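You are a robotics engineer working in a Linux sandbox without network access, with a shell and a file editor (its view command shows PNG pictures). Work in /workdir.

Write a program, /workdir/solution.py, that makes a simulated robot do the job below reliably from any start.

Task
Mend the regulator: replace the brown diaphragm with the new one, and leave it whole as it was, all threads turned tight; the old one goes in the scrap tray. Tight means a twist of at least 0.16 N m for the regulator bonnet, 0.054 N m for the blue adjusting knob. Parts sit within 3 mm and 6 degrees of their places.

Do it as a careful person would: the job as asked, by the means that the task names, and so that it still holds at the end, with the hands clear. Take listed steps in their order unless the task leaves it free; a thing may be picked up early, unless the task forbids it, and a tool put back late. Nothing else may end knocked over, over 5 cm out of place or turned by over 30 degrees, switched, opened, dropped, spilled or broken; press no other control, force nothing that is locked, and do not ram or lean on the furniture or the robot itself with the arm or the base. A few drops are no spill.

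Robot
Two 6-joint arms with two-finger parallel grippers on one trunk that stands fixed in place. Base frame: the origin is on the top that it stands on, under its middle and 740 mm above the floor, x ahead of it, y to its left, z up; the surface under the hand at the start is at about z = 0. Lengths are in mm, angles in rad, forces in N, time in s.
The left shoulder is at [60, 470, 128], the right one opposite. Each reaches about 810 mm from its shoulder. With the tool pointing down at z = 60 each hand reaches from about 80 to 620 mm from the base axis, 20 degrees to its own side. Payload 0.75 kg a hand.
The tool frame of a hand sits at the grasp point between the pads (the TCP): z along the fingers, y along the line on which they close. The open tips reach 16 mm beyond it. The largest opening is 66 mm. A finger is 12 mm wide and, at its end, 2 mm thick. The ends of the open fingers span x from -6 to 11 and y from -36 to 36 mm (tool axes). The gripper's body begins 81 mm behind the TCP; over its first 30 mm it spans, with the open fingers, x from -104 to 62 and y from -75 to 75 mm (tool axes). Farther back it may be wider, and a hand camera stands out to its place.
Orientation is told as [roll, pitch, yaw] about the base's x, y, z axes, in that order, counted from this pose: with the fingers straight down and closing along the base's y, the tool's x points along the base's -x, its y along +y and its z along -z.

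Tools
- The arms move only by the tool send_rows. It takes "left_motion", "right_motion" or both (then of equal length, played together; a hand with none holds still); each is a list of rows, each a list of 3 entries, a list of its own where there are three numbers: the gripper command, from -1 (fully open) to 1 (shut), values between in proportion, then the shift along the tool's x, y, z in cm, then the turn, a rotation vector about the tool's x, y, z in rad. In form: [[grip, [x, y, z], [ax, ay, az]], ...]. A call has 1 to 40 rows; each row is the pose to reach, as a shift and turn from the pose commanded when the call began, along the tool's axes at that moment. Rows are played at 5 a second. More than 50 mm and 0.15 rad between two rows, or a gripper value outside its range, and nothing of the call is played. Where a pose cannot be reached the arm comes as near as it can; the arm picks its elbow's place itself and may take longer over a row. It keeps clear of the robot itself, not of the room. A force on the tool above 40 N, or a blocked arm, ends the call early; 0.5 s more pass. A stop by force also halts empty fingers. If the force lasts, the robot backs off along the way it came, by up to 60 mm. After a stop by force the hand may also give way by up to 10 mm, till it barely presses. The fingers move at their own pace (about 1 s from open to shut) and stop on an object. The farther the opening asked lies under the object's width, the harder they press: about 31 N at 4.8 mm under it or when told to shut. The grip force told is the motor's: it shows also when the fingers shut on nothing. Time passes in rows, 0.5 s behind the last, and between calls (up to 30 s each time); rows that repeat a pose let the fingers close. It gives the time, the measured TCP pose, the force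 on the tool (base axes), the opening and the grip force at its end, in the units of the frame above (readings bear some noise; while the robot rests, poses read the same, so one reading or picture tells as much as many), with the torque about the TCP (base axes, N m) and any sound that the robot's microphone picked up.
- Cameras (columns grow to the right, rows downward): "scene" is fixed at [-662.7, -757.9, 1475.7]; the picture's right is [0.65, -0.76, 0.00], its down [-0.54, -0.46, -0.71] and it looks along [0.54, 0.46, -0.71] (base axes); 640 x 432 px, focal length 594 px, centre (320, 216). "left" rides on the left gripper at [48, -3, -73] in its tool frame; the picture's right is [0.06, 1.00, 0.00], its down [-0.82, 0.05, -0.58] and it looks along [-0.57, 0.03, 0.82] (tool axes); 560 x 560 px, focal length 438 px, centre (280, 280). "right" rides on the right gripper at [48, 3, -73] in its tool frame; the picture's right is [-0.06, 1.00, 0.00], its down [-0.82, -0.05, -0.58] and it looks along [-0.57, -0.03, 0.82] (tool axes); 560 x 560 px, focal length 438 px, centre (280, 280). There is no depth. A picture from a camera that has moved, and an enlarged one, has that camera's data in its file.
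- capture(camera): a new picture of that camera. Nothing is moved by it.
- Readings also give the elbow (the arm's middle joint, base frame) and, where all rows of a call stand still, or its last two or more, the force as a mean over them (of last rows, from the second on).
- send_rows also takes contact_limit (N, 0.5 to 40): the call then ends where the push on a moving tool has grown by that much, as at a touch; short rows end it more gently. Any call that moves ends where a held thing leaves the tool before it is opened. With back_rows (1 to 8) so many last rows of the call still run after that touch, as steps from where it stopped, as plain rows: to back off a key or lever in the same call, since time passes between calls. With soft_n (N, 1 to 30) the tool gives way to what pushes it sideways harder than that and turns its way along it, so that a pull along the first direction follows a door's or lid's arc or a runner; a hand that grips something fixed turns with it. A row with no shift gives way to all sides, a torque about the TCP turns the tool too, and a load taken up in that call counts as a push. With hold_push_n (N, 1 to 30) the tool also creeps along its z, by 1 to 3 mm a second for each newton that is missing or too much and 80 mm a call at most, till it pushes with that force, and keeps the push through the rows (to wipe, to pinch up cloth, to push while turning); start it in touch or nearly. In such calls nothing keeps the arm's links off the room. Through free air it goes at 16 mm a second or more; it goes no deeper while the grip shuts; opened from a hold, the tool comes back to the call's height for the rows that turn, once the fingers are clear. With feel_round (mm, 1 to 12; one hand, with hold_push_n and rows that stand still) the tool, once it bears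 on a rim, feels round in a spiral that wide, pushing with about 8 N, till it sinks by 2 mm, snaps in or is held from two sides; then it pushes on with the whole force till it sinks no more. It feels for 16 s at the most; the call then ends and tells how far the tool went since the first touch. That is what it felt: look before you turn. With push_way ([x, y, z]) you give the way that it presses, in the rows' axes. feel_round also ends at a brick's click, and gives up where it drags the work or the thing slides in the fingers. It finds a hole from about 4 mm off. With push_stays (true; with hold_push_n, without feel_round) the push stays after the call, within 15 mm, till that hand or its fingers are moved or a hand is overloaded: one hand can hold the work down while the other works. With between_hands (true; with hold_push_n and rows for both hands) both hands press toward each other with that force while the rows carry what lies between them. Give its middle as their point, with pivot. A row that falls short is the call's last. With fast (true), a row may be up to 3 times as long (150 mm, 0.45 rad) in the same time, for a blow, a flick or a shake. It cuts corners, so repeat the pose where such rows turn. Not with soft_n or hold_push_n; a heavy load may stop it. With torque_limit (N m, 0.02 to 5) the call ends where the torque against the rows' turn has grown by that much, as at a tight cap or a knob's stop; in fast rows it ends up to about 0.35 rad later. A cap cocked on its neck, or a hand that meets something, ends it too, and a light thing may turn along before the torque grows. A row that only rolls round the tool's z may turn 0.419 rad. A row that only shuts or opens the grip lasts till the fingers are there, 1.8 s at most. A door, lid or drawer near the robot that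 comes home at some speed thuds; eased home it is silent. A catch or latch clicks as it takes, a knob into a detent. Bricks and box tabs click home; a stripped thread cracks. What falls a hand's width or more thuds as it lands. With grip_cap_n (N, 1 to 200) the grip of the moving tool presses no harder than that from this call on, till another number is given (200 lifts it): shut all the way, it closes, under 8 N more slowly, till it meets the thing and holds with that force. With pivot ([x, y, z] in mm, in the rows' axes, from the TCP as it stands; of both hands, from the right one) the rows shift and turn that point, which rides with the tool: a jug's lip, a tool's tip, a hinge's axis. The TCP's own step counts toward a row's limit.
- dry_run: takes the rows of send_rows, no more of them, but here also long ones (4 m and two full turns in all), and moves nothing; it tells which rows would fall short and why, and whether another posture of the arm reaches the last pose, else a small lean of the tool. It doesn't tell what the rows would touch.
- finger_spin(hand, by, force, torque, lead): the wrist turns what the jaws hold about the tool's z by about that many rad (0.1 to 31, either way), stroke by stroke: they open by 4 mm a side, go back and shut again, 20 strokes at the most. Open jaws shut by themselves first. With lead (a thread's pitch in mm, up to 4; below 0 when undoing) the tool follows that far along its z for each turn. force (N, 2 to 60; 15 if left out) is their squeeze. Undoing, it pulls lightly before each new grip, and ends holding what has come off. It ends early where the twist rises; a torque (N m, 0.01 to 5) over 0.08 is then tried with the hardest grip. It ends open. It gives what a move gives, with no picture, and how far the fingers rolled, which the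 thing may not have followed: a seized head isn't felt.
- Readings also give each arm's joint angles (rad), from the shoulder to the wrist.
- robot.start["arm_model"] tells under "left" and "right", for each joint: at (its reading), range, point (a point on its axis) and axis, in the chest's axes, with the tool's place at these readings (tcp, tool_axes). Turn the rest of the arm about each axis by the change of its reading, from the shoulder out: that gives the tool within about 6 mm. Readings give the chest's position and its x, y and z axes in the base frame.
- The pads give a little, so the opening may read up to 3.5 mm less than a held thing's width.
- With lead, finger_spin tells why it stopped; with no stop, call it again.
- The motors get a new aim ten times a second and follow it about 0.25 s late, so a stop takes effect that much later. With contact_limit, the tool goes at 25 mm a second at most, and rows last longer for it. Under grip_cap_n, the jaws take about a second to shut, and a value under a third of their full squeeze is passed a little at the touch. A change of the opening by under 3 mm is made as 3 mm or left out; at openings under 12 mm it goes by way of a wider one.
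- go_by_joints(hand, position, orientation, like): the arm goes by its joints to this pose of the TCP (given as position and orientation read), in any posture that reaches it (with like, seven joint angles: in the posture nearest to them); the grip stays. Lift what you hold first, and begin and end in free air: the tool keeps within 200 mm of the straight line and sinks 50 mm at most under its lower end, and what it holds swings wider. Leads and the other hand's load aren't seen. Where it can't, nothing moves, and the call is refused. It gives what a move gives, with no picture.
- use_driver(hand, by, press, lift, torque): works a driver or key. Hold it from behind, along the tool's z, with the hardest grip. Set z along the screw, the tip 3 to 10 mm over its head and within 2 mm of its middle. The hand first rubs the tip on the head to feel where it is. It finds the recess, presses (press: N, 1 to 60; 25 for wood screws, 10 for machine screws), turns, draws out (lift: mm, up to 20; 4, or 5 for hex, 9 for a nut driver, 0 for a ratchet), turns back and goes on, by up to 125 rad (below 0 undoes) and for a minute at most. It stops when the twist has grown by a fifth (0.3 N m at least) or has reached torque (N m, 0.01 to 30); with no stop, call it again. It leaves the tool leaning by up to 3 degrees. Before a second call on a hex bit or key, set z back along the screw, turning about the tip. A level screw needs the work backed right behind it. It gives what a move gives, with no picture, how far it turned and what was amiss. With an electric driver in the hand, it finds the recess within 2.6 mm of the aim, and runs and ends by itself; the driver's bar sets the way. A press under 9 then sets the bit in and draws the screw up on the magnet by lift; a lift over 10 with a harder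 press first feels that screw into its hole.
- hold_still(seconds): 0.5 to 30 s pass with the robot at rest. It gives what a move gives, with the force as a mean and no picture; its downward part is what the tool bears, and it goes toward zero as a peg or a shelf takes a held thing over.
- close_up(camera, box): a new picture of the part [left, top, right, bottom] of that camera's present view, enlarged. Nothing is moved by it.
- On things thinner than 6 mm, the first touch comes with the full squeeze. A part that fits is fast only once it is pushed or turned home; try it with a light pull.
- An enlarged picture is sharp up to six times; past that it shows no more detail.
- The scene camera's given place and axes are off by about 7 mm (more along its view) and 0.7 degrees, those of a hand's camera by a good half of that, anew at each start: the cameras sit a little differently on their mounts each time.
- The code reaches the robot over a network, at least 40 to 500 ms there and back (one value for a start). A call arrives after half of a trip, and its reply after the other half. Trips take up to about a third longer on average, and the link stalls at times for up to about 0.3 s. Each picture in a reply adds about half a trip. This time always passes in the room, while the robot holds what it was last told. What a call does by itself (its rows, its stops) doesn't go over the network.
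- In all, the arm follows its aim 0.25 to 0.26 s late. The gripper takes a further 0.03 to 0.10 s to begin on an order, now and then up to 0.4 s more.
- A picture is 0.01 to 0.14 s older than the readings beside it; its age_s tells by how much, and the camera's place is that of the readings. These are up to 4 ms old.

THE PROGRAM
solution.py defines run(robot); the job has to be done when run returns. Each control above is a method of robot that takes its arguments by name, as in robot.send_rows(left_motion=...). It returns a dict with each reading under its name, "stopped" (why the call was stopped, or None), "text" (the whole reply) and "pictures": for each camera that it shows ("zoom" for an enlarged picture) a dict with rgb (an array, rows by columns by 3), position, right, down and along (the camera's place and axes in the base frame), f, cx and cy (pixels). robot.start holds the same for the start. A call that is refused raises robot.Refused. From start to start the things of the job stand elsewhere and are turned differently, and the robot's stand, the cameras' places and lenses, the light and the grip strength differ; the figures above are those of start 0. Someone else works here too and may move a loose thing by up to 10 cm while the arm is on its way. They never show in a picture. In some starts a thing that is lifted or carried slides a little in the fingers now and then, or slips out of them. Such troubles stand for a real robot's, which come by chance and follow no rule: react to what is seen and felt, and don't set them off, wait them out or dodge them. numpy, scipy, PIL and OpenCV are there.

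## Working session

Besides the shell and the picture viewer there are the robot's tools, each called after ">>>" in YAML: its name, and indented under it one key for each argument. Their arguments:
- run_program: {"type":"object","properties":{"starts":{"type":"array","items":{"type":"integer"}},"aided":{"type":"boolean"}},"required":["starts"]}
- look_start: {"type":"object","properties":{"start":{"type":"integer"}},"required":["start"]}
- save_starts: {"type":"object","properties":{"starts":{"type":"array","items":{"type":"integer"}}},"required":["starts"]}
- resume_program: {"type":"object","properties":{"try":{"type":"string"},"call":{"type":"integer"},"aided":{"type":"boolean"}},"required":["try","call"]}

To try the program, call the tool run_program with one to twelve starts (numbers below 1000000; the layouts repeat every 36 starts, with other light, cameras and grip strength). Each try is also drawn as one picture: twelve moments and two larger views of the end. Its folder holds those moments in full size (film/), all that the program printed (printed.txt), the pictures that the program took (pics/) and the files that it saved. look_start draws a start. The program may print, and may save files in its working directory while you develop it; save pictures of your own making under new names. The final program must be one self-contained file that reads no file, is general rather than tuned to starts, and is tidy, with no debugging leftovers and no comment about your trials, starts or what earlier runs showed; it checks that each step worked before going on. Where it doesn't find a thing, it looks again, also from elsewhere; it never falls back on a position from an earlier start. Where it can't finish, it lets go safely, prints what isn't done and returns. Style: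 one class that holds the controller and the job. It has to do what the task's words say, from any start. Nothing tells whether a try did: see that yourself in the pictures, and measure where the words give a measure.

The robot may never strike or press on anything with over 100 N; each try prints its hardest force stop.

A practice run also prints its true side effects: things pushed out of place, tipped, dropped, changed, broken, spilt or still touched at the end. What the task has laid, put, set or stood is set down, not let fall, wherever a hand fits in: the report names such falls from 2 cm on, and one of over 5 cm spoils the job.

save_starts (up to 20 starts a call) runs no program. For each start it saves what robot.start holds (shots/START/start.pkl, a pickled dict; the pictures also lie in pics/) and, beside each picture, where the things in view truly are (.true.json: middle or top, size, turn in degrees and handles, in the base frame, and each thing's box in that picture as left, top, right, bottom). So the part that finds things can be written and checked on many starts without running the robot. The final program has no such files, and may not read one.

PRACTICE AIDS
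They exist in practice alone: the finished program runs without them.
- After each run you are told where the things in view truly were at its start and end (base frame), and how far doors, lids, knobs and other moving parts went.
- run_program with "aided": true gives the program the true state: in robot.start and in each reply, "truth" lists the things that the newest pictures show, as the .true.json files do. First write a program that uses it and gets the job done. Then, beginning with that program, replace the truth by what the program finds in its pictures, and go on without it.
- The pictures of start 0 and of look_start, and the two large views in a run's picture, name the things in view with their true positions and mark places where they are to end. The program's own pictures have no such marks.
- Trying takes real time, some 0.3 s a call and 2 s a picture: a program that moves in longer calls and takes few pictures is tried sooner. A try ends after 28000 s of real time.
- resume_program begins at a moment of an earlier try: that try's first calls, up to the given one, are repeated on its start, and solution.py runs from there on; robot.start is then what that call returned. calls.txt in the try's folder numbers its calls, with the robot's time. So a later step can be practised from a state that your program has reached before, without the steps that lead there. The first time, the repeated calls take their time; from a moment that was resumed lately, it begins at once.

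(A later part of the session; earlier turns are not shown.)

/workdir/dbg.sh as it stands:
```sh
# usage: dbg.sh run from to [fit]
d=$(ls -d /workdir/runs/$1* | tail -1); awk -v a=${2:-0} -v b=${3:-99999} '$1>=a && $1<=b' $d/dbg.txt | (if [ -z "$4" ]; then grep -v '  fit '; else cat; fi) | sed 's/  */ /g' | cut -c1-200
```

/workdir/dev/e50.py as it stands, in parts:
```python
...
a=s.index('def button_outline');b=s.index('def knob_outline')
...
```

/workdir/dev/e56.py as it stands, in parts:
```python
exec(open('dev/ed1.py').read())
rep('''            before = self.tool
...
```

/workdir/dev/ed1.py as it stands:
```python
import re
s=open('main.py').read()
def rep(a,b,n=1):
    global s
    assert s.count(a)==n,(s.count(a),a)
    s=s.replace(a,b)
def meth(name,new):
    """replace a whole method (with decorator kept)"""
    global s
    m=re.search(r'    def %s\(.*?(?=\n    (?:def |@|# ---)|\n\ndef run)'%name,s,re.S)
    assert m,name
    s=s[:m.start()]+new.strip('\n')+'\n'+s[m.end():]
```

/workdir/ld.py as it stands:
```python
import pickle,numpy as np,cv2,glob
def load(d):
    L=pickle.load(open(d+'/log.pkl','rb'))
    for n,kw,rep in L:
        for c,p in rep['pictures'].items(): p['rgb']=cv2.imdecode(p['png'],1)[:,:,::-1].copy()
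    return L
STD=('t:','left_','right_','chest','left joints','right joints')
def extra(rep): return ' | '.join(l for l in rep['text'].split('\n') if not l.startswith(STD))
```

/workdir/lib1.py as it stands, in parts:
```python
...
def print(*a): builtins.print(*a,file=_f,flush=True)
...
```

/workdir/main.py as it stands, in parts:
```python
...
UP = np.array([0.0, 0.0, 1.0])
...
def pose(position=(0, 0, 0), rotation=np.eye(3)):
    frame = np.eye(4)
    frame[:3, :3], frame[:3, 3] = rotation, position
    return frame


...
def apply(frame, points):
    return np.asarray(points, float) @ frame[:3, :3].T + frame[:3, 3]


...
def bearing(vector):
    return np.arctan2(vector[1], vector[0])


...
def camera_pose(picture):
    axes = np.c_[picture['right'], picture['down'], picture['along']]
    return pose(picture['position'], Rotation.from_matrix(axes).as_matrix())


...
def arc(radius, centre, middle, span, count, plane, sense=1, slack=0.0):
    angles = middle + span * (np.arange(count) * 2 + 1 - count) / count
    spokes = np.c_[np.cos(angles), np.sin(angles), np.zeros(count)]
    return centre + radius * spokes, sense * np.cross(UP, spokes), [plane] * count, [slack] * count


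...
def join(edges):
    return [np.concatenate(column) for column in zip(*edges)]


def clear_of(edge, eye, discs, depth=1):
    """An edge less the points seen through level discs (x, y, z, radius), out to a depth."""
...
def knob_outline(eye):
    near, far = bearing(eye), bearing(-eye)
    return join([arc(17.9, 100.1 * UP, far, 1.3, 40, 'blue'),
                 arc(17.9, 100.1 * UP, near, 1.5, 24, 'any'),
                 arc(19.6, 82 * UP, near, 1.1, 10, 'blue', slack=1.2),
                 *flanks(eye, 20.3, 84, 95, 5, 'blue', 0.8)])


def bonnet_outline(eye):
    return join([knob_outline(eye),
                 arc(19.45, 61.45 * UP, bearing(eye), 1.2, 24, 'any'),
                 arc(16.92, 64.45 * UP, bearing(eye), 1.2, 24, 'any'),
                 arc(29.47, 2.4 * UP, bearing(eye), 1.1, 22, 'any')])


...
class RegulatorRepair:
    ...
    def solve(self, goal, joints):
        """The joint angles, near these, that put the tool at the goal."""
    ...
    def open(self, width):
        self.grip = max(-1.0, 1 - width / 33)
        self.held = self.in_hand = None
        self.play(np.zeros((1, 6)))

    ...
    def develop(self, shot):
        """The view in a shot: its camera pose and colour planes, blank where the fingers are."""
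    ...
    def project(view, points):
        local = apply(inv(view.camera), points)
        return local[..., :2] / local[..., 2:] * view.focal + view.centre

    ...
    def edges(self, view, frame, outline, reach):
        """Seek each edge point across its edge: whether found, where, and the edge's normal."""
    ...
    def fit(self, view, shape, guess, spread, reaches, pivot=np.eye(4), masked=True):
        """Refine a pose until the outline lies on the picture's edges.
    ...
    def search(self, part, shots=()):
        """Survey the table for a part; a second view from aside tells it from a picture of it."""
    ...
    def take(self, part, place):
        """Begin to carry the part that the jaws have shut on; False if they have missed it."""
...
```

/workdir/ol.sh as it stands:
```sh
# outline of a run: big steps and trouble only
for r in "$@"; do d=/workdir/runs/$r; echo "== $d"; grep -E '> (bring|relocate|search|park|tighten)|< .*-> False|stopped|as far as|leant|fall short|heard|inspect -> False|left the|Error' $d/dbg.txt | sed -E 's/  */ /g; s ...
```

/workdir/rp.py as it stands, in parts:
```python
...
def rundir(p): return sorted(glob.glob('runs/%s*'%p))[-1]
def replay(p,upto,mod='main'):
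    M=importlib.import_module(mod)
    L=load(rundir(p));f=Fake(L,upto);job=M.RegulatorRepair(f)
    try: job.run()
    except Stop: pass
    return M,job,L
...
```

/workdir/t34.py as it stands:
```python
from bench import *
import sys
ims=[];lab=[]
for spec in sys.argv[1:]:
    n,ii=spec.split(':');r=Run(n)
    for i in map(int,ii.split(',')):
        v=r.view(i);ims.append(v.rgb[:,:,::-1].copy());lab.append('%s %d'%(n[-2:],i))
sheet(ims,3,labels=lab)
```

>>> run_program:
  starts: [91,74,96,97,98,99,100,101,102,103]
  aided: true

```text
start 91: the program ran to its end; ended at 926 s after 533 calls; force stops 0; side effects: none; picture: runs/051_start91/film.png
truly, at the start (base frame, mm): new diaphragm middle [298.0, 100.0, 9.0], turned 139.0 degrees; regulator bonnet middle [300.0, 270.0, 84.0], turned -90.0 degrees; blue adjusting knob middle [300.0, 270.0, 129.0], turned -90.0 degrees; scrap tray top [292.0, -27.0, 4.0], turned -90.0 degrees; red hose plug middle [418.0, -410.0, 9.0], turned -90.0 degrees; red hose middle [325.0, -337.0, 5.0]; red hose plug middle [418.0, -265.0, 9.0], turned -90.0 degrees; work gloves middle [568.0, 676.0, 13.0], turned -170.0 degrees; leaflet middle [556.0, 197.0, 133.0], turned -109.0 degrees; blue hose plug middle [418.0, -205.0, 9.0], turned -90.0 degrees; hose chart middle [680.0, -500.0, 148.0], turned -90.0 degrees
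truly, at the end (base frame, mm): regulator bonnet middle [300.0, 270.0, 84.0], turned -114.0 degrees; blue adjusting knob middle [300.0, 270.0, 129.0], turned -114.0 degrees; brown diaphragm middle [295.0, -30.0, 13.0], turned -154.0 degrees; scrap tray top [292.0, -27.0, 4.0], turned -90.0 degrees; leaflet middle [556.0, 197.0, 133.0], turned -109.0 degrees; red hose plug middle [418.0, -410.0, 9.0], turned -90.0 degrees; red hose middle [325.0, -337.0, 5.0]; scrap tray middle [292.0, -27.0, 15.0], turned -90.0 degrees; red hose plug middle [418.0, -265.0, 9.0], turned -90.0 degrees; blue hose plug middle [418.0, -205.0, 9.0], turned -90.0 degrees; hose chart middle [680.0, -500.0, 148.0], turned -90.0 degrees
The regulator is mended.
calls 534 t 926.1 cpu 28 MB 382

start 74: the program ran to its end; ended at 939 s after 589 calls; force stops 0; side effects: none; picture: runs/051_start74/film.png
truly, at the start (base frame, mm): new diaphragm middle [36.0, 145.0, 9.0], turned -128.0 degrees; regulator bonnet middle [150.0, 320.0, 84.0], turned -90.0 degrees; blue adjusting knob middle [150.0, 320.0, 129.0], turned -90.0 degrees; scrap tray top [272.0, 44.0, 4.0], turned -80.0 degrees; leaflet middle [384.0, 376.0, 133.0], turned -77.0 degrees; hose chart middle [530.0, -450.0, 148.0], turned -90.0 degrees; red hose plug middle [268.0, -360.0, 9.0], turned -90.0 degrees; red hose middle [175.0, -287.0, 5.0]; red hose plug middle [268.0, -215.0, 9.0], turned -90.0 degrees; blue hose plug middle [268.0, -155.0, 9.0], turned -90.0 degrees; scrap tray middle [272.0, 44.0, 15.0], turned -80.0 degrees
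truly, at the end (base frame, mm): regulator bonnet middle [150.0, 320.0, 84.0], turned 53.0 degrees; blue adjusting knob middle [150.0, 320.0, 129.0], turned 53.0 degrees; brown diaphragm middle [274.0, 40.0, 13.0], turned 160.0 degrees; scrap tray top [272.0, 44.0, 4.0], turned -80.0 degrees; leaflet middle [384.0, 376.0, 133.0], turned -77.0 degrees; hose chart middle [530.0, -450.0, 148.0], turned -90.0 degrees; red hose plug middle [268.0, -360.0, 9.0], turned -90.0 degrees; red hose middle [175.0, -287.0, 5.0]; scrap tray middle [272.0, 44.0, 15.0], turned -80.0 degrees; red hose plug middle [268.0, -215.0, 9.0], turned -90.0 degrees; blue hose plug middle [268.0, -155.0, 9.0], turned -90.0 degrees
The regulator is mended.
calls 590 t 939.1 cpu 28 MB 370

start 96: the program ran to its end; ended at 848 s after 548 calls; force stops 0; side effects: none; picture: runs/051_start96/film.png
truly, at the start (base frame, mm): new diaphragm middle [183.0, 98.0, 9.0], turned 57.0 degrees; regulator bonnet middle [250.0, 220.0, 84.0], turned -90.0 degrees; blue adjusting knob middle [250.0, 220.0, 129.0], turned -90.0 degrees; scrap tray top [310.0, 70.0, 4.0], turned -106.0 degrees; red hose plug middle [368.0, -460.0, 9.0], turned -90.0 degrees; red hose middle [275.0, -387.0, 5.0]; leaflet middle [513.0, 150.0, 133.0], turned -91.0 degrees; red hose plug middle [368.0, -315.0, 9.0], turned -90.0 degrees; blue hose plug middle [368.0, -255.0, 9.0], turned -90.0 degrees; scrap tray middle [310.0, 70.0, 15.0], turned -106.0 degrees; hose chart middle [630.0, -550.0, 148.0], turned -90.0 degrees; work gloves middle [518.0, 626.0, 13.0], turned -170.0 degrees
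truly, at the end (base frame, mm): regulator bonnet middle [250.0, 220.0, 84.0], turned 9.0 degrees; blue adjusting knob middle [250.0, 220.0, 129.0], turned 9.0 degrees; brown diaphragm middle [312.0, 72.0, 13.0], turned 178.0 degrees; scrap tray top [310.0, 70.0, 4.0], turned -106.0 degrees; scrap tray middle [310.0, 70.0, 15.0], turned -106.0 degrees; leaflet middle [513.0, 150.0, 133.0], turned -91.0 degrees; red hose plug middle [368.0, -460.0, 9.0], turned -90.0 degrees; red hose middle [275.0, -387.0, 5.0]; red hose plug middle [368.0, -315.0, 9.0], turned -90.0 degrees; blue hose plug middle [368.0, -255.0, 9.0], turned -90.0 degrees; hose chart middle [630.0, -550.0, 148.0], turned -90.0 degrees
The regulator is mended.
calls 549 t 848.4 cpu 28 MB 376

start 97: the program ran to its end; ended at 852 s after 573 calls; force stops 0; side effects: none; picture: runs/051_start97/film.png
truly, at the start (base frame, mm): new diaphragm middle [274.0, 179.0, 9.0], turned -60.0 degrees; regulator bonnet middle [250.0, 320.0, 84.0], turned -90.0 degrees; blue adjusting knob middle [250.0, 320.0, 129.0], turned -90.0 degrees; scrap tray top [268.0, 18.0, 4.0], turned -107.0 degrees; leaflet middle [539.0, 296.0, 133.0], turned -84.0 degrees; red hose plug middle [368.0, -360.0, 9.0], turned -90.0 degrees; red hose middle [275.0, -287.0, 5.0]; hose chart middle [630.0, -450.0, 148.0], turned -90.0 degrees; red hose plug middle [368.0, -215.0, 9.0], turned -90.0 degrees
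truly, at the end (base frame, mm): regulator bonnet middle [250.0, 320.0, 84.0], turned 26.0 degrees; blue adjusting knob middle [250.0, 320.0, 129.0], turned 26.0 degrees; brown diaphragm middle [267.0, 21.0, 13.0], turned -146.0 degrees; scrap tray top [268.0, 18.0, 4.0], turned -107.0 degrees; leaflet middle [539.0, 296.0, 133.0], turned -84.0 degrees; red hose plug middle [368.0, -360.0, 9.0], turned -90.0 degrees; red hose middle [275.0, -287.0, 5.0]; hose chart middle [630.0, -450.0, 148.0], turned -90.0 degrees; scrap tray middle [268.0, 18.0, 15.0], turned -107.0 degrees; red hose plug middle [368.0, -215.0, 9.0], turned -90.0 degrees
The regulator is mended.
calls 574 t 852.1 cpu 32 MB 368

start 98: the program ran to its end; ended at 857 s after 565 calls; force stops 0; side effects: none; picture: runs/051_start98/film.png
truly, at the start (base frame, mm): new diaphragm middle [174.0, 83.0, 9.0], turned 166.0 degrees; regulator bonnet middle [300.0, 120.0, 84.0], turned -90.0 degrees; blue adjusting knob middle [300.0, 120.0, 129.0], turned -90.0 degrees; scrap tray top [216.0, -50.0, 4.0], turned -66.0 degrees; scrap tray middle [216.0, -50.0, 15.0], turned -66.0 degrees; leaflet middle [574.0, 159.0, 133.0], turned -83.0 degrees; blue hose plug middle [418.0, -355.0, 9.0], turned -90.0 degrees
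truly, at the end (base frame, mm): regulator bonnet middle [300.0, 120.0, 84.0], turned -127.0 degrees; blue adjusting knob middle [300.0, 120.0, 129.0], turned -127.0 degrees; brown diaphragm middle [216.0, -51.0, 13.0], turned -164.0 degrees; scrap tray top [216.0, -50.0, 4.0], turned -66.0 degrees; red hose middle [325.0, -487.0, 5.0]; red hose plug middle [418.0, -415.0, 9.0], turned -90.0 degrees; red hose plug middle [418.0, -560.0, 9.0], turned -90.0 degrees; scrap tray middle [216.0, -50.0, 15.0], turned -66.0 degrees; leaflet middle [574.0, 159.0, 133.0], turned -83.0 degrees; blue hose plug middle [418.0, -355.0, 9.0], turned -90.0 degrees
The regulator is mended.
calls 566 t 857.2 cpu 30 MB 379

start 99: the program ran to its end; ended at 937 s after 604 calls; force stops 0; side effects: none; picture: runs/051_start99/film.png
truly, at the start (base frame, mm): new diaphragm middle [302.0, -123.0, 9.0], turned -154.0 degrees; regulator bonnet middle [250.0, 70.0, 84.0], turned -90.0 degrees; blue adjusting knob middle [250.0, 70.0, 129.0], turned -90.0 degrees; scrap tray top [131.0, 88.0, 4.0], turned 153.0 degrees; scrap tray middle [131.0, 88.0, 15.0], turned 153.0 degrees; leaflet middle [558.0, 45.0, 133.0], turned -84.0 degrees; blue hose plug middle [368.0, -405.0, 9.0], turned -90.0 degrees; work gloves middle [518.0, 476.0, 13.0], turned -170.0 degrees
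truly, at the end (base frame, mm): regulator bonnet middle [250.0, 70.0, 84.0], turned -18.0 degrees; blue adjusting knob middle [250.0, 70.0, 129.0], turned -18.0 degrees; brown diaphragm middle [132.0, 85.0, 13.0], turned 76.0 degrees; scrap tray top [131.0, 88.0, 4.0], turned 153.0 degrees; scrap tray middle [131.0, 88.0, 15.0], turned 153.0 degrees; red hose middle [275.0, -537.0, 5.0]; red hose plug middle [368.0, -465.0, 9.0], turned -90.0 degrees; blue hose plug middle [368.0, -405.0, 9.0], turned -90.0 degrees; red hose plug middle [368.0, -610.0, 9.0], turned -90.0 degrees; leaflet middle [558.0, 45.0, 133.0], turned -84.0 degrees; hose chart middle [630.0, -700.0, 148.0], turned -90.0 degrees
The regulator is mended.
calls 605 t 937.3 cpu 30 MB 402

start 100: the program ran to its end; ended at 1004 s after 589 calls; force stops 0; side effects: none; picture: runs/051_start100/film.png
truly, at the start (base frame, mm): new diaphragm middle [210.0, -66.0, 9.0], turned -143.0 degrees; regulator bonnet middle [250.0, 70.0, 84.0], turned -90.0 degrees; blue adjusting knob middle [250.0, 70.0, 129.0], turned -90.0 degrees; scrap tray top [347.0, -117.0, 4.0], turned -104.0 degrees; scrap tray middle [347.0, -117.0, 15.0], turned -104.0 degrees; leaflet middle [556.0, 61.0, 133.0], turned -91.0 degrees
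truly, at the end (base frame, mm): regulator bonnet middle [250.0, 70.0, 84.0], turned 127.0 degrees; blue adjusting knob middle [250.0, 70.0, 129.0], turned 127.0 degrees; red hose middle [275.0, -537.0, 5.0]; red hose plug middle [368.0, -465.0, 9.0], turned -90.0 degrees; blue hose plug middle [368.0, -405.0, 9.0], turned -90.0 degrees; red hose plug middle [368.0, -610.0, 9.0], turned -90.0 degrees; scrap tray middle [347.0, -118.0, 15.0], turned -104.0 degrees; leaflet middle [556.0, 61.0, 133.0], turned -91.0 degrees; hose chart middle [630.0, -700.0, 148.0], turned -90.0 degrees
The regulator is mended.
calls 590 t 1003.4 cpu 30 MB 387

start 101: the program ran to its end; ended at 943 s after 523 calls; force stops 0; side effects: none; picture: runs/051_start101/film.png
truly, at the start (base frame, mm): new diaphragm middle [378.0, 172.0, 9.0], turned -12.0 degrees; regulator bonnet middle [300.0, 320.0, 84.0], turned -90.0 degrees; blue adjusting knob middle [300.0, 320.0, 129.0], turned -90.0 degrees; scrap tray top [337.0, -6.0, 4.0], turned -121.0 degrees; red hose plug middle [418.0, -360.0, 9.0], turned -90.0 degrees; leaflet middle [603.0, 281.0, 133.0], turned -97.0 degrees; red hose middle [325.0, -287.0, 5.0]; red hose plug middle [418.0, -215.0, 9.0], turned -90.0 degrees; hose chart middle [680.0, -450.0, 148.0], turned -90.0 degrees
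truly, at the end (base frame, mm): regulator bonnet middle [300.0, 320.0, 84.0], turned -59.0 degrees; blue adjusting knob middle [300.0, 320.0, 129.0], turned -59.0 degrees; brown diaphragm middle [338.0, -6.0, 13.0], turned 138.0 degrees; scrap tray top [337.0, -6.0, 4.0], turned -121.0 degrees; leaflet middle [603.0, 281.0, 133.0], turned -97.0 degrees; red hose plug middle [418.0, -360.0, 9.0], turned -90.0 degrees; red hose middle [325.0, -287.0, 5.0]; scrap tray middle [337.0, -6.0, 15.0], turned -121.0 degrees; red hose plug middle [418.0, -215.0, 9.0], turned -90.0 degrees; hose chart middle [680.0, -450.0, 148.0], turned -90.0 degrees
The regulator is mended.
calls 524 t 943.0 cpu 29 MB 384

start 102: the program ran to its end; ended at 1093 s after 599 calls; force stops 0; side effects: none; picture: runs/051_start102/film.png
truly, at the start (base frame, mm): new diaphragm middle [140.0, 35.0, 9.0], turned -149.0 degrees; regulator bonnet middle [200.0, 120.0, 84.0], turned -90.0 degrees; blue adjusting knob middle [200.0, 120.0, 129.0], turned -90.0 degrees; red hose plug middle [318.0, -415.0, 9.0], turned -90.0 degrees; red hose plug middle [318.0, -560.0, 9.0], turned -90.0 degrees; red hose middle [225.0, -487.0, 5.0]; blue hose plug middle [318.0, -355.0, 9.0], turned -90.0 degrees; leaflet middle [512.0, 71.0, 133.0], turned -91.0 degrees; hose chart middle [580.0, -650.0, 148.0], turned -90.0 degrees; work gloves middle [468.0, 526.0, 13.0], turned -170.0 degrees
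truly, at the end (base frame, mm): regulator bonnet middle [200.0, 120.0, 84.0], turned -35.0 degrees; blue adjusting knob middle [200.0, 120.0, 129.0], turned -35.0 degrees; brown diaphragm middle [246.0, -130.0, 13.0], turned 151.0 degrees; red hose plug middle [318.0, -415.0, 9.0], turned -90.0 degrees; red hose plug middle [318.0, -560.0, 9.0], turned -90.0 degrees; red hose middle [225.0, -487.0, 5.0]; blue hose plug middle [318.0, -355.0, 9.0], turned -90.0 degrees; leaflet middle [512.0, 71.0, 133.0], turned -91.0 degrees; scrap tray middle [247.0, -131.0, 15.0], turned -57.0 degrees; hose chart middle [580.0, -650.0, 148.0], turned -90.0 degrees
The regulator is mended.
calls 600 t 1093.2 cpu 33 MB 382

start 103: the program ran to its end; ended at 890 s after 534 calls; force stops 0; side effects: none; picture: runs/051_start103/film.png
truly, at the start (base frame, mm): new diaphragm middle [246.0, 133.0, 9.0], turned 6.0 degrees; regulator bonnet middle [300.0, 270.0, 84.0], turned -90.0 degrees; blue adjusting knob middle [300.0, 270.0, 129.0], turned -90.0 degrees; scrap tray top [298.0, -36.0, 4.0], turned -79.0 degrees; red hose plug middle [418.0, -410.0, 9.0], turned -90.0 degrees; red hose middle [325.0, -337.0, 5.0]; red hose plug middle [418.0, -265.0, 9.0], turned -90.0 degrees; leaflet middle [603.0, 307.0, 133.0], turned -82.0 degrees; hose chart middle [680.0, -500.0, 148.0], turned -90.0 degrees
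truly, at the end (base frame, mm): regulator bonnet middle [300.0, 270.0, 84.0], turned -37.0 degrees; blue adjusting knob middle [300.0, 270.0, 129.0], turned -37.0 degrees; brown diaphragm middle [300.0, -37.0, 13.0], turned 159.0 degrees; scrap tray top [298.0, -36.0, 4.0], turned -79.0 degrees; red hose plug middle [418.0, -410.0, 9.0], turned -90.0 degrees; leaflet middle [603.0, 307.0, 133.0], turned -82.0 degrees; red hose middle [325.0, -337.0, 5.0]; red hose plug middle [418.0, -265.0, 9.0], turned -90.0 degrees; scrap tray middle [298.0, -36.0, 15.0], turned -79.0 degrees; hose chart middle [680.0, -500.0, 148.0], turned -90.0 degrees
The regulator is mended.
calls 535 t 889.9 cpu 25 MB 391
```

```bash
cd /workdir && cp main.py old/main_051.py; grep "TRUE brown" runs/051_start100/dbg.txt | tail -2; for r in runs/051*; do echo -n "${r#runs/}: "; grep -E '> (relocate|search)|< .*-> False|stopped|as far as|leant|fall short|heard|inspect -> False|left the|Error' $r/dbg.txt | grep -v "torque\|twist" | sed -E 's/  */ /g; s/ t=[0-9.]+//; s/ (g|None) / /; s/diaphragm//; s/\(shot.*//; s/\(the readings.*//' | cut -c1-60 | tr '\n' ';' | cut -c1-600; echo; done;  for r in runs/051*; do for k in bonnet knob; do awk -v k="> tighten $k" '$0~k{f=1} /< tighten/{f=0} f&&/(roll 0.04|-> False)/{print}' $r/dbg.txt | sed -E 's/.*q6 ([-0-9.]+) T\[[^,]*,[^,]*, ([^]]*)\].*/\2/' | tr '\n' ' '; echo -n " | "; done; echo; done
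```

```text
 331         TRUE brown diaphragm [347.0, -118.0, 21.0] tilt 23 [4.0, 38.0]
 332         TRUE brown diaphragm [350.0, -121.0, 13.0] tilt 0 [4.0, 22.0]
051_start100:  98 > search scrap tray ; 105 > search new  ; 204 < park -> False ; 446 > relocate bonnet; 450 < pick -> False ;

051_start101:  115 > search scrap tray ; 120 > search new  ;

051_start102:  100 > search scrap tray ; 105 > search new  ; 193 < park -> False ; 357 < install -> False ;

051_start103:  97 > search scrap tray ; 102 > search new  ;

051_start74:  100 > search scrap tray ; 105 > search new  ;

051_start91:  115 > search scrap tray ; 120 > search new  ;

051_start96:  97 > search scrap tray ; 102 > search new  ;

051_start97:  98 > search scrap tray ; 103 > search new  ; 192 < park -> False ;

051_start98:  114 > search scrap tray ; 119 > search new  ; 315 > relocate new ; 319 < pick -> False ;

051_start99:  103 > search scrap tray ; 108 > search new  ;

-0.13 0.14 0.32  | -0.07 0.12 0.13 0.15 0.14 0.14 0.12 0.27  | 
-0.25 0.04 0.25 0.3 0.3 0.31  | -0.03 0.23 0.34  | 
-0.08 0.18 0.29 0.32  | -0.11 0.1 0.24 0.32  | 
-0.3 -0.04 0.3 0.26 0.16 0.25 0.28 0.27 0.3 0.33  | -0.04 0.19 0.34  | 
-0.16 0.1 0.29 0.3 0.32  | -0.12 0.1 0.11 0.11 0.1 0.11 0.15 0.3  | 
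-0.17 0.11 0.22 0.22 0.26 0.27 0.29 0.35  | -0.06 0.11 0.36  | 
-0.18 0.08 0.16 0.04 0.11 0.19 0.23 0.2 0.27 0.35  | -0.09 0.16 0.31  | 
-0.1 0.16 0.26 0.35  | -0.09 0.12 0.15 0.22 0.18 0.22 0.21 0.34  | 
-0.17 0.13 0.26 0.27 0.29 0.34  | -0.14 0.12 0.17 0.36  | 
-0.25 0.06 0.28 0.21 0.26 0.28 0.27 0.3 0.25 0.28 0.36  | -0.15 0.12 0.06 0.09 0.14 0.18 0.12 0.31  | 
```

```bash
cd /workdir && sh dbg.sh 051_start97 176 196 | grep -v "site view\|TRUE blue" | cut -c1-150 | head -30; echo; sh dbg.sh 051_start100 196 206 | grep -v "site view\|TRUE blue" | cut -c1-150 | head -24;  echo; sh dbg.sh 051_start102 184 194 | grep -v "site view\|TRUE blue" | cut -c1-150 | head -24
```

```text
 176 TRUE regulator bonnet [261.0, 488.0, 188.0] tilt 0 [155.0, 220.0]
 176 move -> True n=4 at <[260.5 479.6 207.5] t-0.6 y3> err [-0.6 0.4 -0.5] F[-5.1, -0.5, -8.0]
 178 TRUE regulator bonnet [260.0, 489.0, 93.0] tilt 0 [61.0, 125.0]
 178 move -> True n=2 at <[260.2 481.6 112.9] t-0.5 y3> err [-0.3 -1.7 -1.5] F[0.2, 0.7, 2.9]
 179 inspect -> True in_hand [-0.51 0.35 51.46] axis [ 0.4 -0.3] place <[260.1 481.7 61.5] t0.0 y3>
 179 > set_down bonnet <[260. 480. 0.] t0.0 y3> t=306.4
 181 TRUE regulator bonnet [259.0, 486.0, 35.0] tilt 0 [3.0, 67.0]
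 181 move -> True n=2 at <[258.8 478.7 54.7] t-0.5 y3> err [1.1 1.2 0.7] F[1.4, -0.9, 3.2]
 182 inspect -> True in_hand [-0.5 0.39 51.43] axis [ 0.4 -0.4] place <[258.8 478.9 3.3] t0.2 y3>
 183 TRUE regulator bonnet [257.0, 486.0, 32.0] tilt 0 [0.0, 65.0]
 187 creep -0.50 [-0.5 0.39 51.43] -> False n=5 at <[257.9 478.4 51.3] t-2.1 y3> F[-9.2, -0.7, 20.5]
 187 > release bonnet t=316.4
 191 move -> True n=2 at <[261. 478.3 135.3] t-2.3 y3> err [ 0.1 0.8 -0.6] F[1.8, -0.1, -6.7]
 192 detect view bonnet <[256.6 478.5 -0.1] t1.7 y3> 40 -> None 
 192 < release -> None 
 192 < set_down -> None 
 192 < park -> False 
 192 > pick bonnet t=323.0
 194 choose -> <[257.8 478.5 52.9] t-0.0 y2> 
 195 move -> True n=1 at <[258.4 478.1 134.9] t-0.1 y2> err [-0.6 0.4 -1. ] F[6.7, -0.3, 2.7]
 196 detect view bonnet <[256.6 478.5 -0.1] t1.7 y3> 40 -> <[256.4 478.8 1.1] t0.3 y0> 
 196 settle -> True n=0 at <[258.4 478.1 134.9] t-0.1 y2> err [-1.8 0.6 0.2] F[6.7, -0.3, 2.7]

 196 TRUE regulator bonnet [153.0, 205.0, 32.0] tilt 0 [0.0, 64.0]
 199 creep -0.50 [-0.91 0.17 52.04] -> False n=5 at <[158.7 201.9 52.3] t-0.9 y-69> F[-4.6, 9.7, 12.0]
 199 > release bonnet t=368.4
 203 move -> True n=2 at <[161.2 200. 137.8] t-0.3 y-69> err [-1.7 0.9 -2.5] F[0.8, -0.8, -7.2]
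 204 TRUE green spring [250.0, 70.0, 77.0] tilt 0 [61.0, 93.0]
 204 TRUE spring button [250.0, 70.0, 97.0] tilt 0 [87.0, 107.0]
 204 TRUE brown diaphragm [250.0, 70.0, 66.0] tilt 0 [57.0, 75.0]
 204 detect view bonnet <[158.7 201.8 0.2] t1.0 y-69> 40 -> None 
 204 < release -> None 
 204 < set_down -> None 
 204 < park -> False 
 204 > pick bonnet t=375.9
 206 choose -> <[158.9 201.1 53.2] t-0.0 y-70> 

 184 TRUE regulator bonnet [149.0, 270.0, 33.0] tilt 1 [0.0, 65.0]
 185 TRUE regulator bonnet [149.0, 270.0, 32.0] tilt 0 [0.0, 64.0]
 188 creep -0.50 [ 0.89 0.04 51.45] -> False n=5 at <[151.2 269.9 51.4] t-1.5 y-66> F[-3.9, 9.6, 25.6]
 188 > release bonnet t=376.4
 192 move -> True n=2 at <[152.3 265.3 136.9] t-1.2 y-66> err [-0.4 2.3 -2.2] F[0.5, -1.5, -5.4]
 193 TRUE green spring [200.0, 120.0, 77.0] tilt 0 [61.0, 93.0]
 193 TRUE spring button [200.0, 120.0, 97.0] tilt 0 [87.0, 107.0]
 193 TRUE brown diaphragm [200.0, 120.0, 66.0] tilt 0 [57.0, 75.0]
 193 detect view bonnet <[150.6 272.1 -0. ] t1.2 y-66> 40 -> None 
 193 < release -> None 
 193 < set_down -> None 
 193 < park -> False 
 193 > pick bonnet t=383.9
```

```bash
cd /workdir && sh dbg.sh 051_start97 192 192 fit | cut -c1-120 | head -8; sh dbg.sh 051_start100 204 204 fit | grep -v TRUE | cut -c1-120 | head -6;  sh dbg.sh 051_start102 193 193 fit | grep -v TRUE | cut -c1-120 | head -6; echo; for r in runs/051*; do awk '/> release bonnet/{f=1} f&&/ fit bonnet/{print; exit}' $r/dbg.txt | sed 's/  */ /g'; done; python3 t34.py 051_start97:192,196 051_start100:204 051_start102:193
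```

```text
 192 fit <lambd fit(<[256.4 478.6 1. ] t0.4 y3> 79 0.51)
 192 fit <lambd fit(<[256.4 478.6 1. ] t0.4 y0> 79 0.51)
 192 detect view bonnet <[256.6 478.5 -0.1] t1.7 y3> 40 -> None 
 192 < release -> None 
 192 < set_down -> None 
 192 < park -> False 
 192 > pick bonnet t=323.0
 204 fit <lambd fit(<[160.1 200.3 0.6] t0.1 y-69> 80 0.53)
 204 fit <lambd fit(<[160. 200.3 0.6] t0.1 y-0> 80 0.53)
 204 detect view bonnet <[158.7 201.8 0.2] t1.0 y-69> 40 -> None 
 204 < release -> None 
 204 < set_down -> None 
 204 < park -> False 
 193 fit <lambd fit(<[149.6 272. 1. ] t0.2 y-66> 77 0.53)
 193 fit <lambd fit(<[149.3 271.7 1. ] t0.2 y-0> 77 0.53)
 193 detect view bonnet <[150.6 272.1 -0. ] t1.2 y-66> 40 -> None 
 193 < release -> None 
 193 < set_down -> None 
 193 < park -> False 

 214 fit bonnet fit(<[160.7 200.8 -0.3] t0.2 y-70> 71 0.69)
 409 fit bonnet fit(<[166.7 221.5 -0.6] t0.4 y-67> 88 0.75)
 203 fit bonnet fit(<[149.8 271.5 0.1] t0.2 y-65> 49 0.67)
 408 fit bonnet fit(<[138.3 279.7 0.3] t0.2 y-67> 97 0.84)
 479 fit bonnet fit(<[196.3 160.3 0.4] t0.1 y-135> 91 0.81)
 414 fit bonnet fit(<[170.6 212.5 0.1] t0.3 y-67> 81 0.71)
 418 fit bonnet fit(<[269.4 399.3 0.8] t0.1 y-19> 79 0.81)
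 204 fit bonnet fit(<[257. 478.1 0.4] t0.3 y2> 71 0.72)
 435 fit bonnet fit(<[179.4 230. -0. ] t0.4 y-63> 63 0.81)
 478 fit bonnet fit(<[328.2 309.4 0.2] t0.2 y-30> 89 0.81)
```

View /workdir/v/a.jpg

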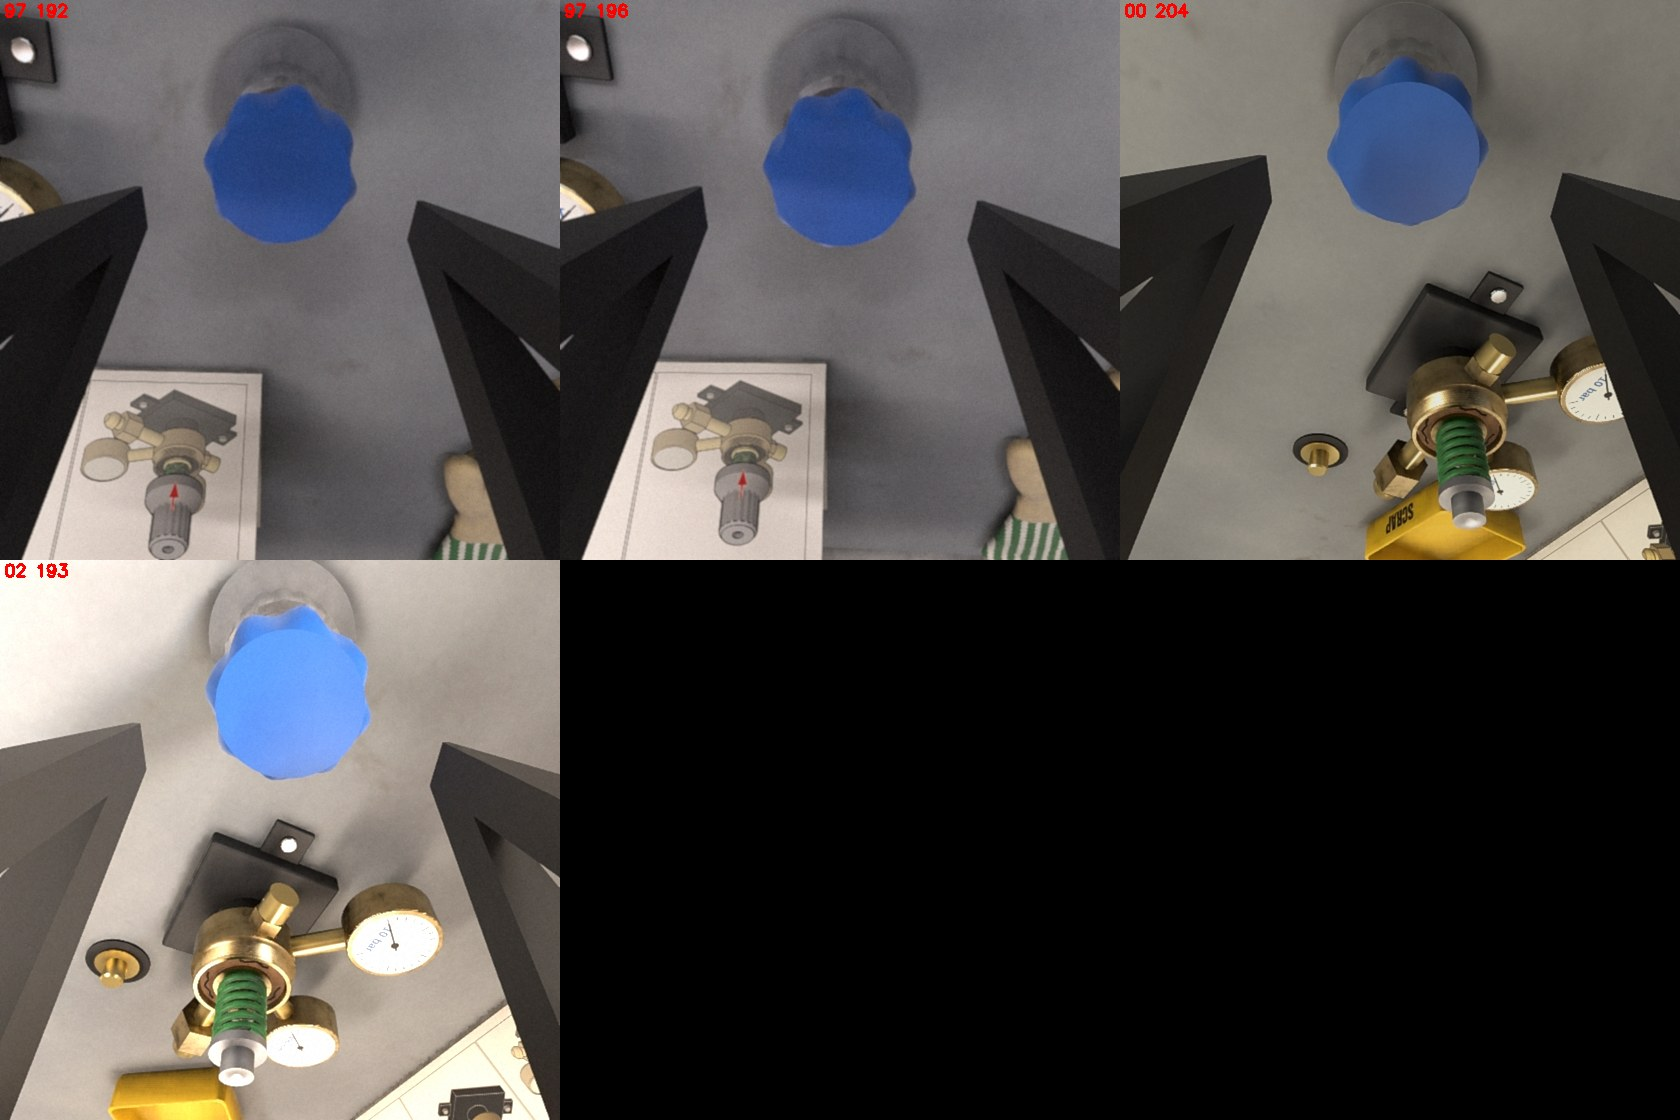

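```bash
cd /workdir && cat rp.py | head -50; cat t31.py | head -30
```

```text
# offline replay: runs the present main.py against a log until call N (or divergence); gives the job object
import sys,glob,numpy as np,cv2
from ld import load
import importlib
class Stop(BaseException): pass
class Fake:
    class Refused(Exception): pass
    def __init__(s,L,upto): s.L=L;s.start=L[0][2];s.i=0;s.upto=upto
    def __getattr__(s,n):
        def g(**kw):
            s.i+=1
            if s.i>s.upto or s.i>=len(s.L): raise Stop()
            assert s.L[s.i][0]==n,(s.i,s.L[s.i][0],n)
            return s.L[s.i][2]
        return g
def rundir(p): return sorted(glob.glob('runs/%s*'%p))[-1]
def replay(p,upto,mod='main'):
    M=importlib.import_module(mod)
    L=load(rundir(p));f=Fake(L,upto);job=M.RegulatorRepair(f)
    try: job.run()
    except Stop: pass
    return M,job,L
def view_at(M,job,L,i):
    p=L[i][2]['pictures']['left']
    j=max(k for k in range(i+1) if 'left_joint angles' in L[k][2])
    rep=L[j][2]
    q=job.solve(M.camera_pose(p)@np.linalg.inv(job.read_mount),np.take(rep['left_joint angles'],M.JOINTS))
    v=M.Record(rgb=p['rgb'],joints=q,gap=rep['left_finger_gap'],focal=p['f'],centre=np.array([p['cx'],p['cy']])-.5)
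    return job.develop(v)
def overlay(M,job,v,shape,frame,im=None,col=(0,255,0),z=1):
    if im is None: im=cv2.resize(v.rgb[:,:,::-1],None,fx=z,fy=z,interpolation=cv2.INTER_CUBIC).copy()
    eye=M.apply(np.linalg.inv(frame),v.camera[:3,3])
    for p in job.project(v,M.apply(frame,shape(eye)[0])):
        cv2.circle(im,tuple(np.int32(np.round(((p+.5)*z-.5)*16))),16*max(1,z//2),col,-1,cv2.LINE_AA,4)
    return im
from bench import *
import sys
r=Run(sys.argv[1]);j=r.job;a,b=int(sys.argv[2]),int(sys.argv[3])
aim=read_pose(r.L[0][2]);prev=None
for i,(n,k,rep) in enumerate(r.L):
    if n=='send_rows' and 'left_motion' in k:
        row=k['left_motion'][-1];aim=aim@pose(np.array(row[1])*10,turn(row[2]))
        if rep['stopped'] or 'as far as' in rep['text']: aim=read_pose(rep)
        q=j.solve(read_pose(rep),np.take(rep['left_joint angles'],JOINTS));c=j.solve(aim,q)
        if a<=i<=b: print(i,'q',(q*1e3).round(),'moved',((q-prev)*1e3).round(),'cmd-q',((c-q)*1e3).round(),'j2 %.3f'%rep['left_joint angles'][2])
        prev=q
print(j.limits)
```

```bash
cd /workdir && cat > dev/e57.py <<'E'
exec(open('dev/ed1.py').read())
rep('''    return join([knob_outline(eye),
                 arc(19.45, 61.45 * UP, bearing(eye), 1.2, 24, 'any'),
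                 arc(16.92, 64.45 * UP, bearing(eye), 1.2, 24, 'any'),
                 arc(29.47, 2.4 * UP, bearing(eye), 1.1, 22, 'any')])
''','''    rims = [arc(19.45, 61.45 * UP, bearing(eye), 1.2, 24, 'any'),
            arc(16.92, 64.45 * UP, bearing(eye), 1.2, 24, 'any'),
            arc(29.47, 2.4 * UP, bearing(eye), 1.1, 22, 'any')]
    return join([knob_outline(eye), clear_of(join(rims), eye, [(0, 0, 82, 20)])])
''')
open('main.py','w').write(s)
E
python3 dev/e57.py; cp old/main_051.py /tmp/m051.py; cat > t43.py <<'E'
import sys,re,numpy as np,importlib
sys.path.insert(0,'/tmp')
import rp
import main as N
for run in sys.argv[1:]:
    lines=open(rp.rundir(run)+'/dbg.txt').read().split('\n')
    calls=[(int(l.split()[0])) for l in lines if 'detect view bonnet' in l]
    M,job,L=rp.replay(run,max(calls[0]-1,0),'m051')
    out=[]
    for l in lines:
        if 'detect view bonnet' not in l: continue
        i=int(l.split()[0]);pos=np.array(re.search(r'<\[([^]]*)\]',l).group(1).split(),float)
        if pos[2]>20: continue
        p=L[i][2]['pictures']['left']
        q=job.solve(M.camera_pose(p)@np.linalg.inv(job.read_mount),np.take(L[i-1][2].get('left_joint angles',L[i-2][2].get('left_joint angles')),M.JOINTS))
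        v=job.develop(dict(rgb=p['rgb'],joints=q,gap=L[i-1][2].get('left_finger_gap',60),focal=p['f'],centre=np.array([p['cx'],p['cy']])-.5))
        f=[job.fit(v,o,M.pose(pos),[4,4,2.5,.08,.08,.001],M.CLOSING_IN,M.pose(50*M.UP)) for o in (M.bonnet_outline,N.bonnet_outline)]
        out.append('%d:%.2f>%.2f(%d,d%.1f)'%(i,f[0].share,f[1].share,f[1].hits,np.linalg.norm(f[0].pose[:3,3]-f[1].pose[:3,3])))
    print(run,*out)
E
python3 t43.py 051_start97 051_start100 051_start102 051_start96 051_start103
```

```text
051_start97 192:0.51>0.55(70,d0.3) 196:0.56>0.61(85,d0.0) 199:0.67>0.67(103,d0.0) 202:0.64>0.64(85,d0.0) 223:0.60>0.64(89,d0.0) 448:0.57>0.61(88,d0.0) 453:0.65>0.65(90,d0.0) 455:0.69>0.69(101,d0.0)
051_start100 204:0.53>0.63(77,d0.0) 208:0.57>0.65(82,d0.0) 212:0.68>0.67(97,d0.0) 235:0.55>0.65(77,d0.0) 445:0.55>0.62(80,d0.0) 450:0.90>0.90(138,d0.0) 455:0.61>0.67(86,d0.0) 460:0.72>0.73(91,d0.0)
051_start102 193:0.55>0.65(74,d0.1) 197:0.64>0.72(92,d0.0) 201:0.68>0.68(76,d0.0) 219:0.59>0.69(88,d0.0) 482:0.63>0.69(94,d0.0) 486:0.67>0.67(72,d0.0) 488:0.70>0.70(77,d0.0)
051_start96 183:0.59>0.66(83,d0.0) 412:0.57>0.66(83,d0.0) 416:0.76>0.76(101,d0.0)
051_start103 194:0.62>0.69(95,d0.2) 402:0.74>0.76(109,d0.0) 406:0.81>0.81(124,d0.0)
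```

```bash
cd /workdir && cat > t44.py <<'E'
import sys,re,numpy as np,cv2
sys.path.insert(0,'/tmp')
import rp
import main as N
ims=[]
for run,i in (('051_start97',192),('051_start100',204),('051_start102',193)):
    M,job,L=rp.replay(run,i,'m051');v=job.view;pl=job.places['bonnet']
    l=[l for l in open(rp.rundir(run)+'/dbg.txt') if 'detect view bonnet' in l and int(l.split()[0])==i][0]
    pos=np.array(re.search(r'<\[([^]]*)\]',l).group(1).split(),float)
    f=job.fit(v,N.bonnet_outline,M.pose(pos),[4,4,2.5,.08,.08,.001],M.CLOSING_IN,M.pose(50*M.UP))
    eye=M.apply(np.linalg.inv(f.pose),v.camera[:3,3]);o=N.bonnet_outline(eye);sc=v.focal/np.linalg.norm(eye)
    found,t,n=job.edges(v,f.pose,o,max(2,round(.6*sc+o[3].max()*sc)))
    px=job.project(v,M.apply(f.pose,o[0]));good=found&(abs(((px-t)*n).sum(1))<max(1,.4*sc)+1.5*o[3]*sc)
    z=2;im=cv2.resize(v.rgb[:,:,::-1],None,fx=z,fy=z,interpolation=cv2.INTER_CUBIC).copy()
    for p,g in zip(px,good): cv2.circle(im,tuple(np.int32((p+.5)*z)),2,(0,255,0) if g else (0,0,255),-1)
    ims.append(im[:600,340:800]);print(eye.round(),f.share)
cv2.imwrite('v/a.jpg',np.hstack(ims))
E
python3 t44.py
```

```text
[-40.  -5. 209.] 0.546875
[-16.  34. 207.] 0.6311475409836066
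[-19.  28. 204.] 0.6491228070175439
```

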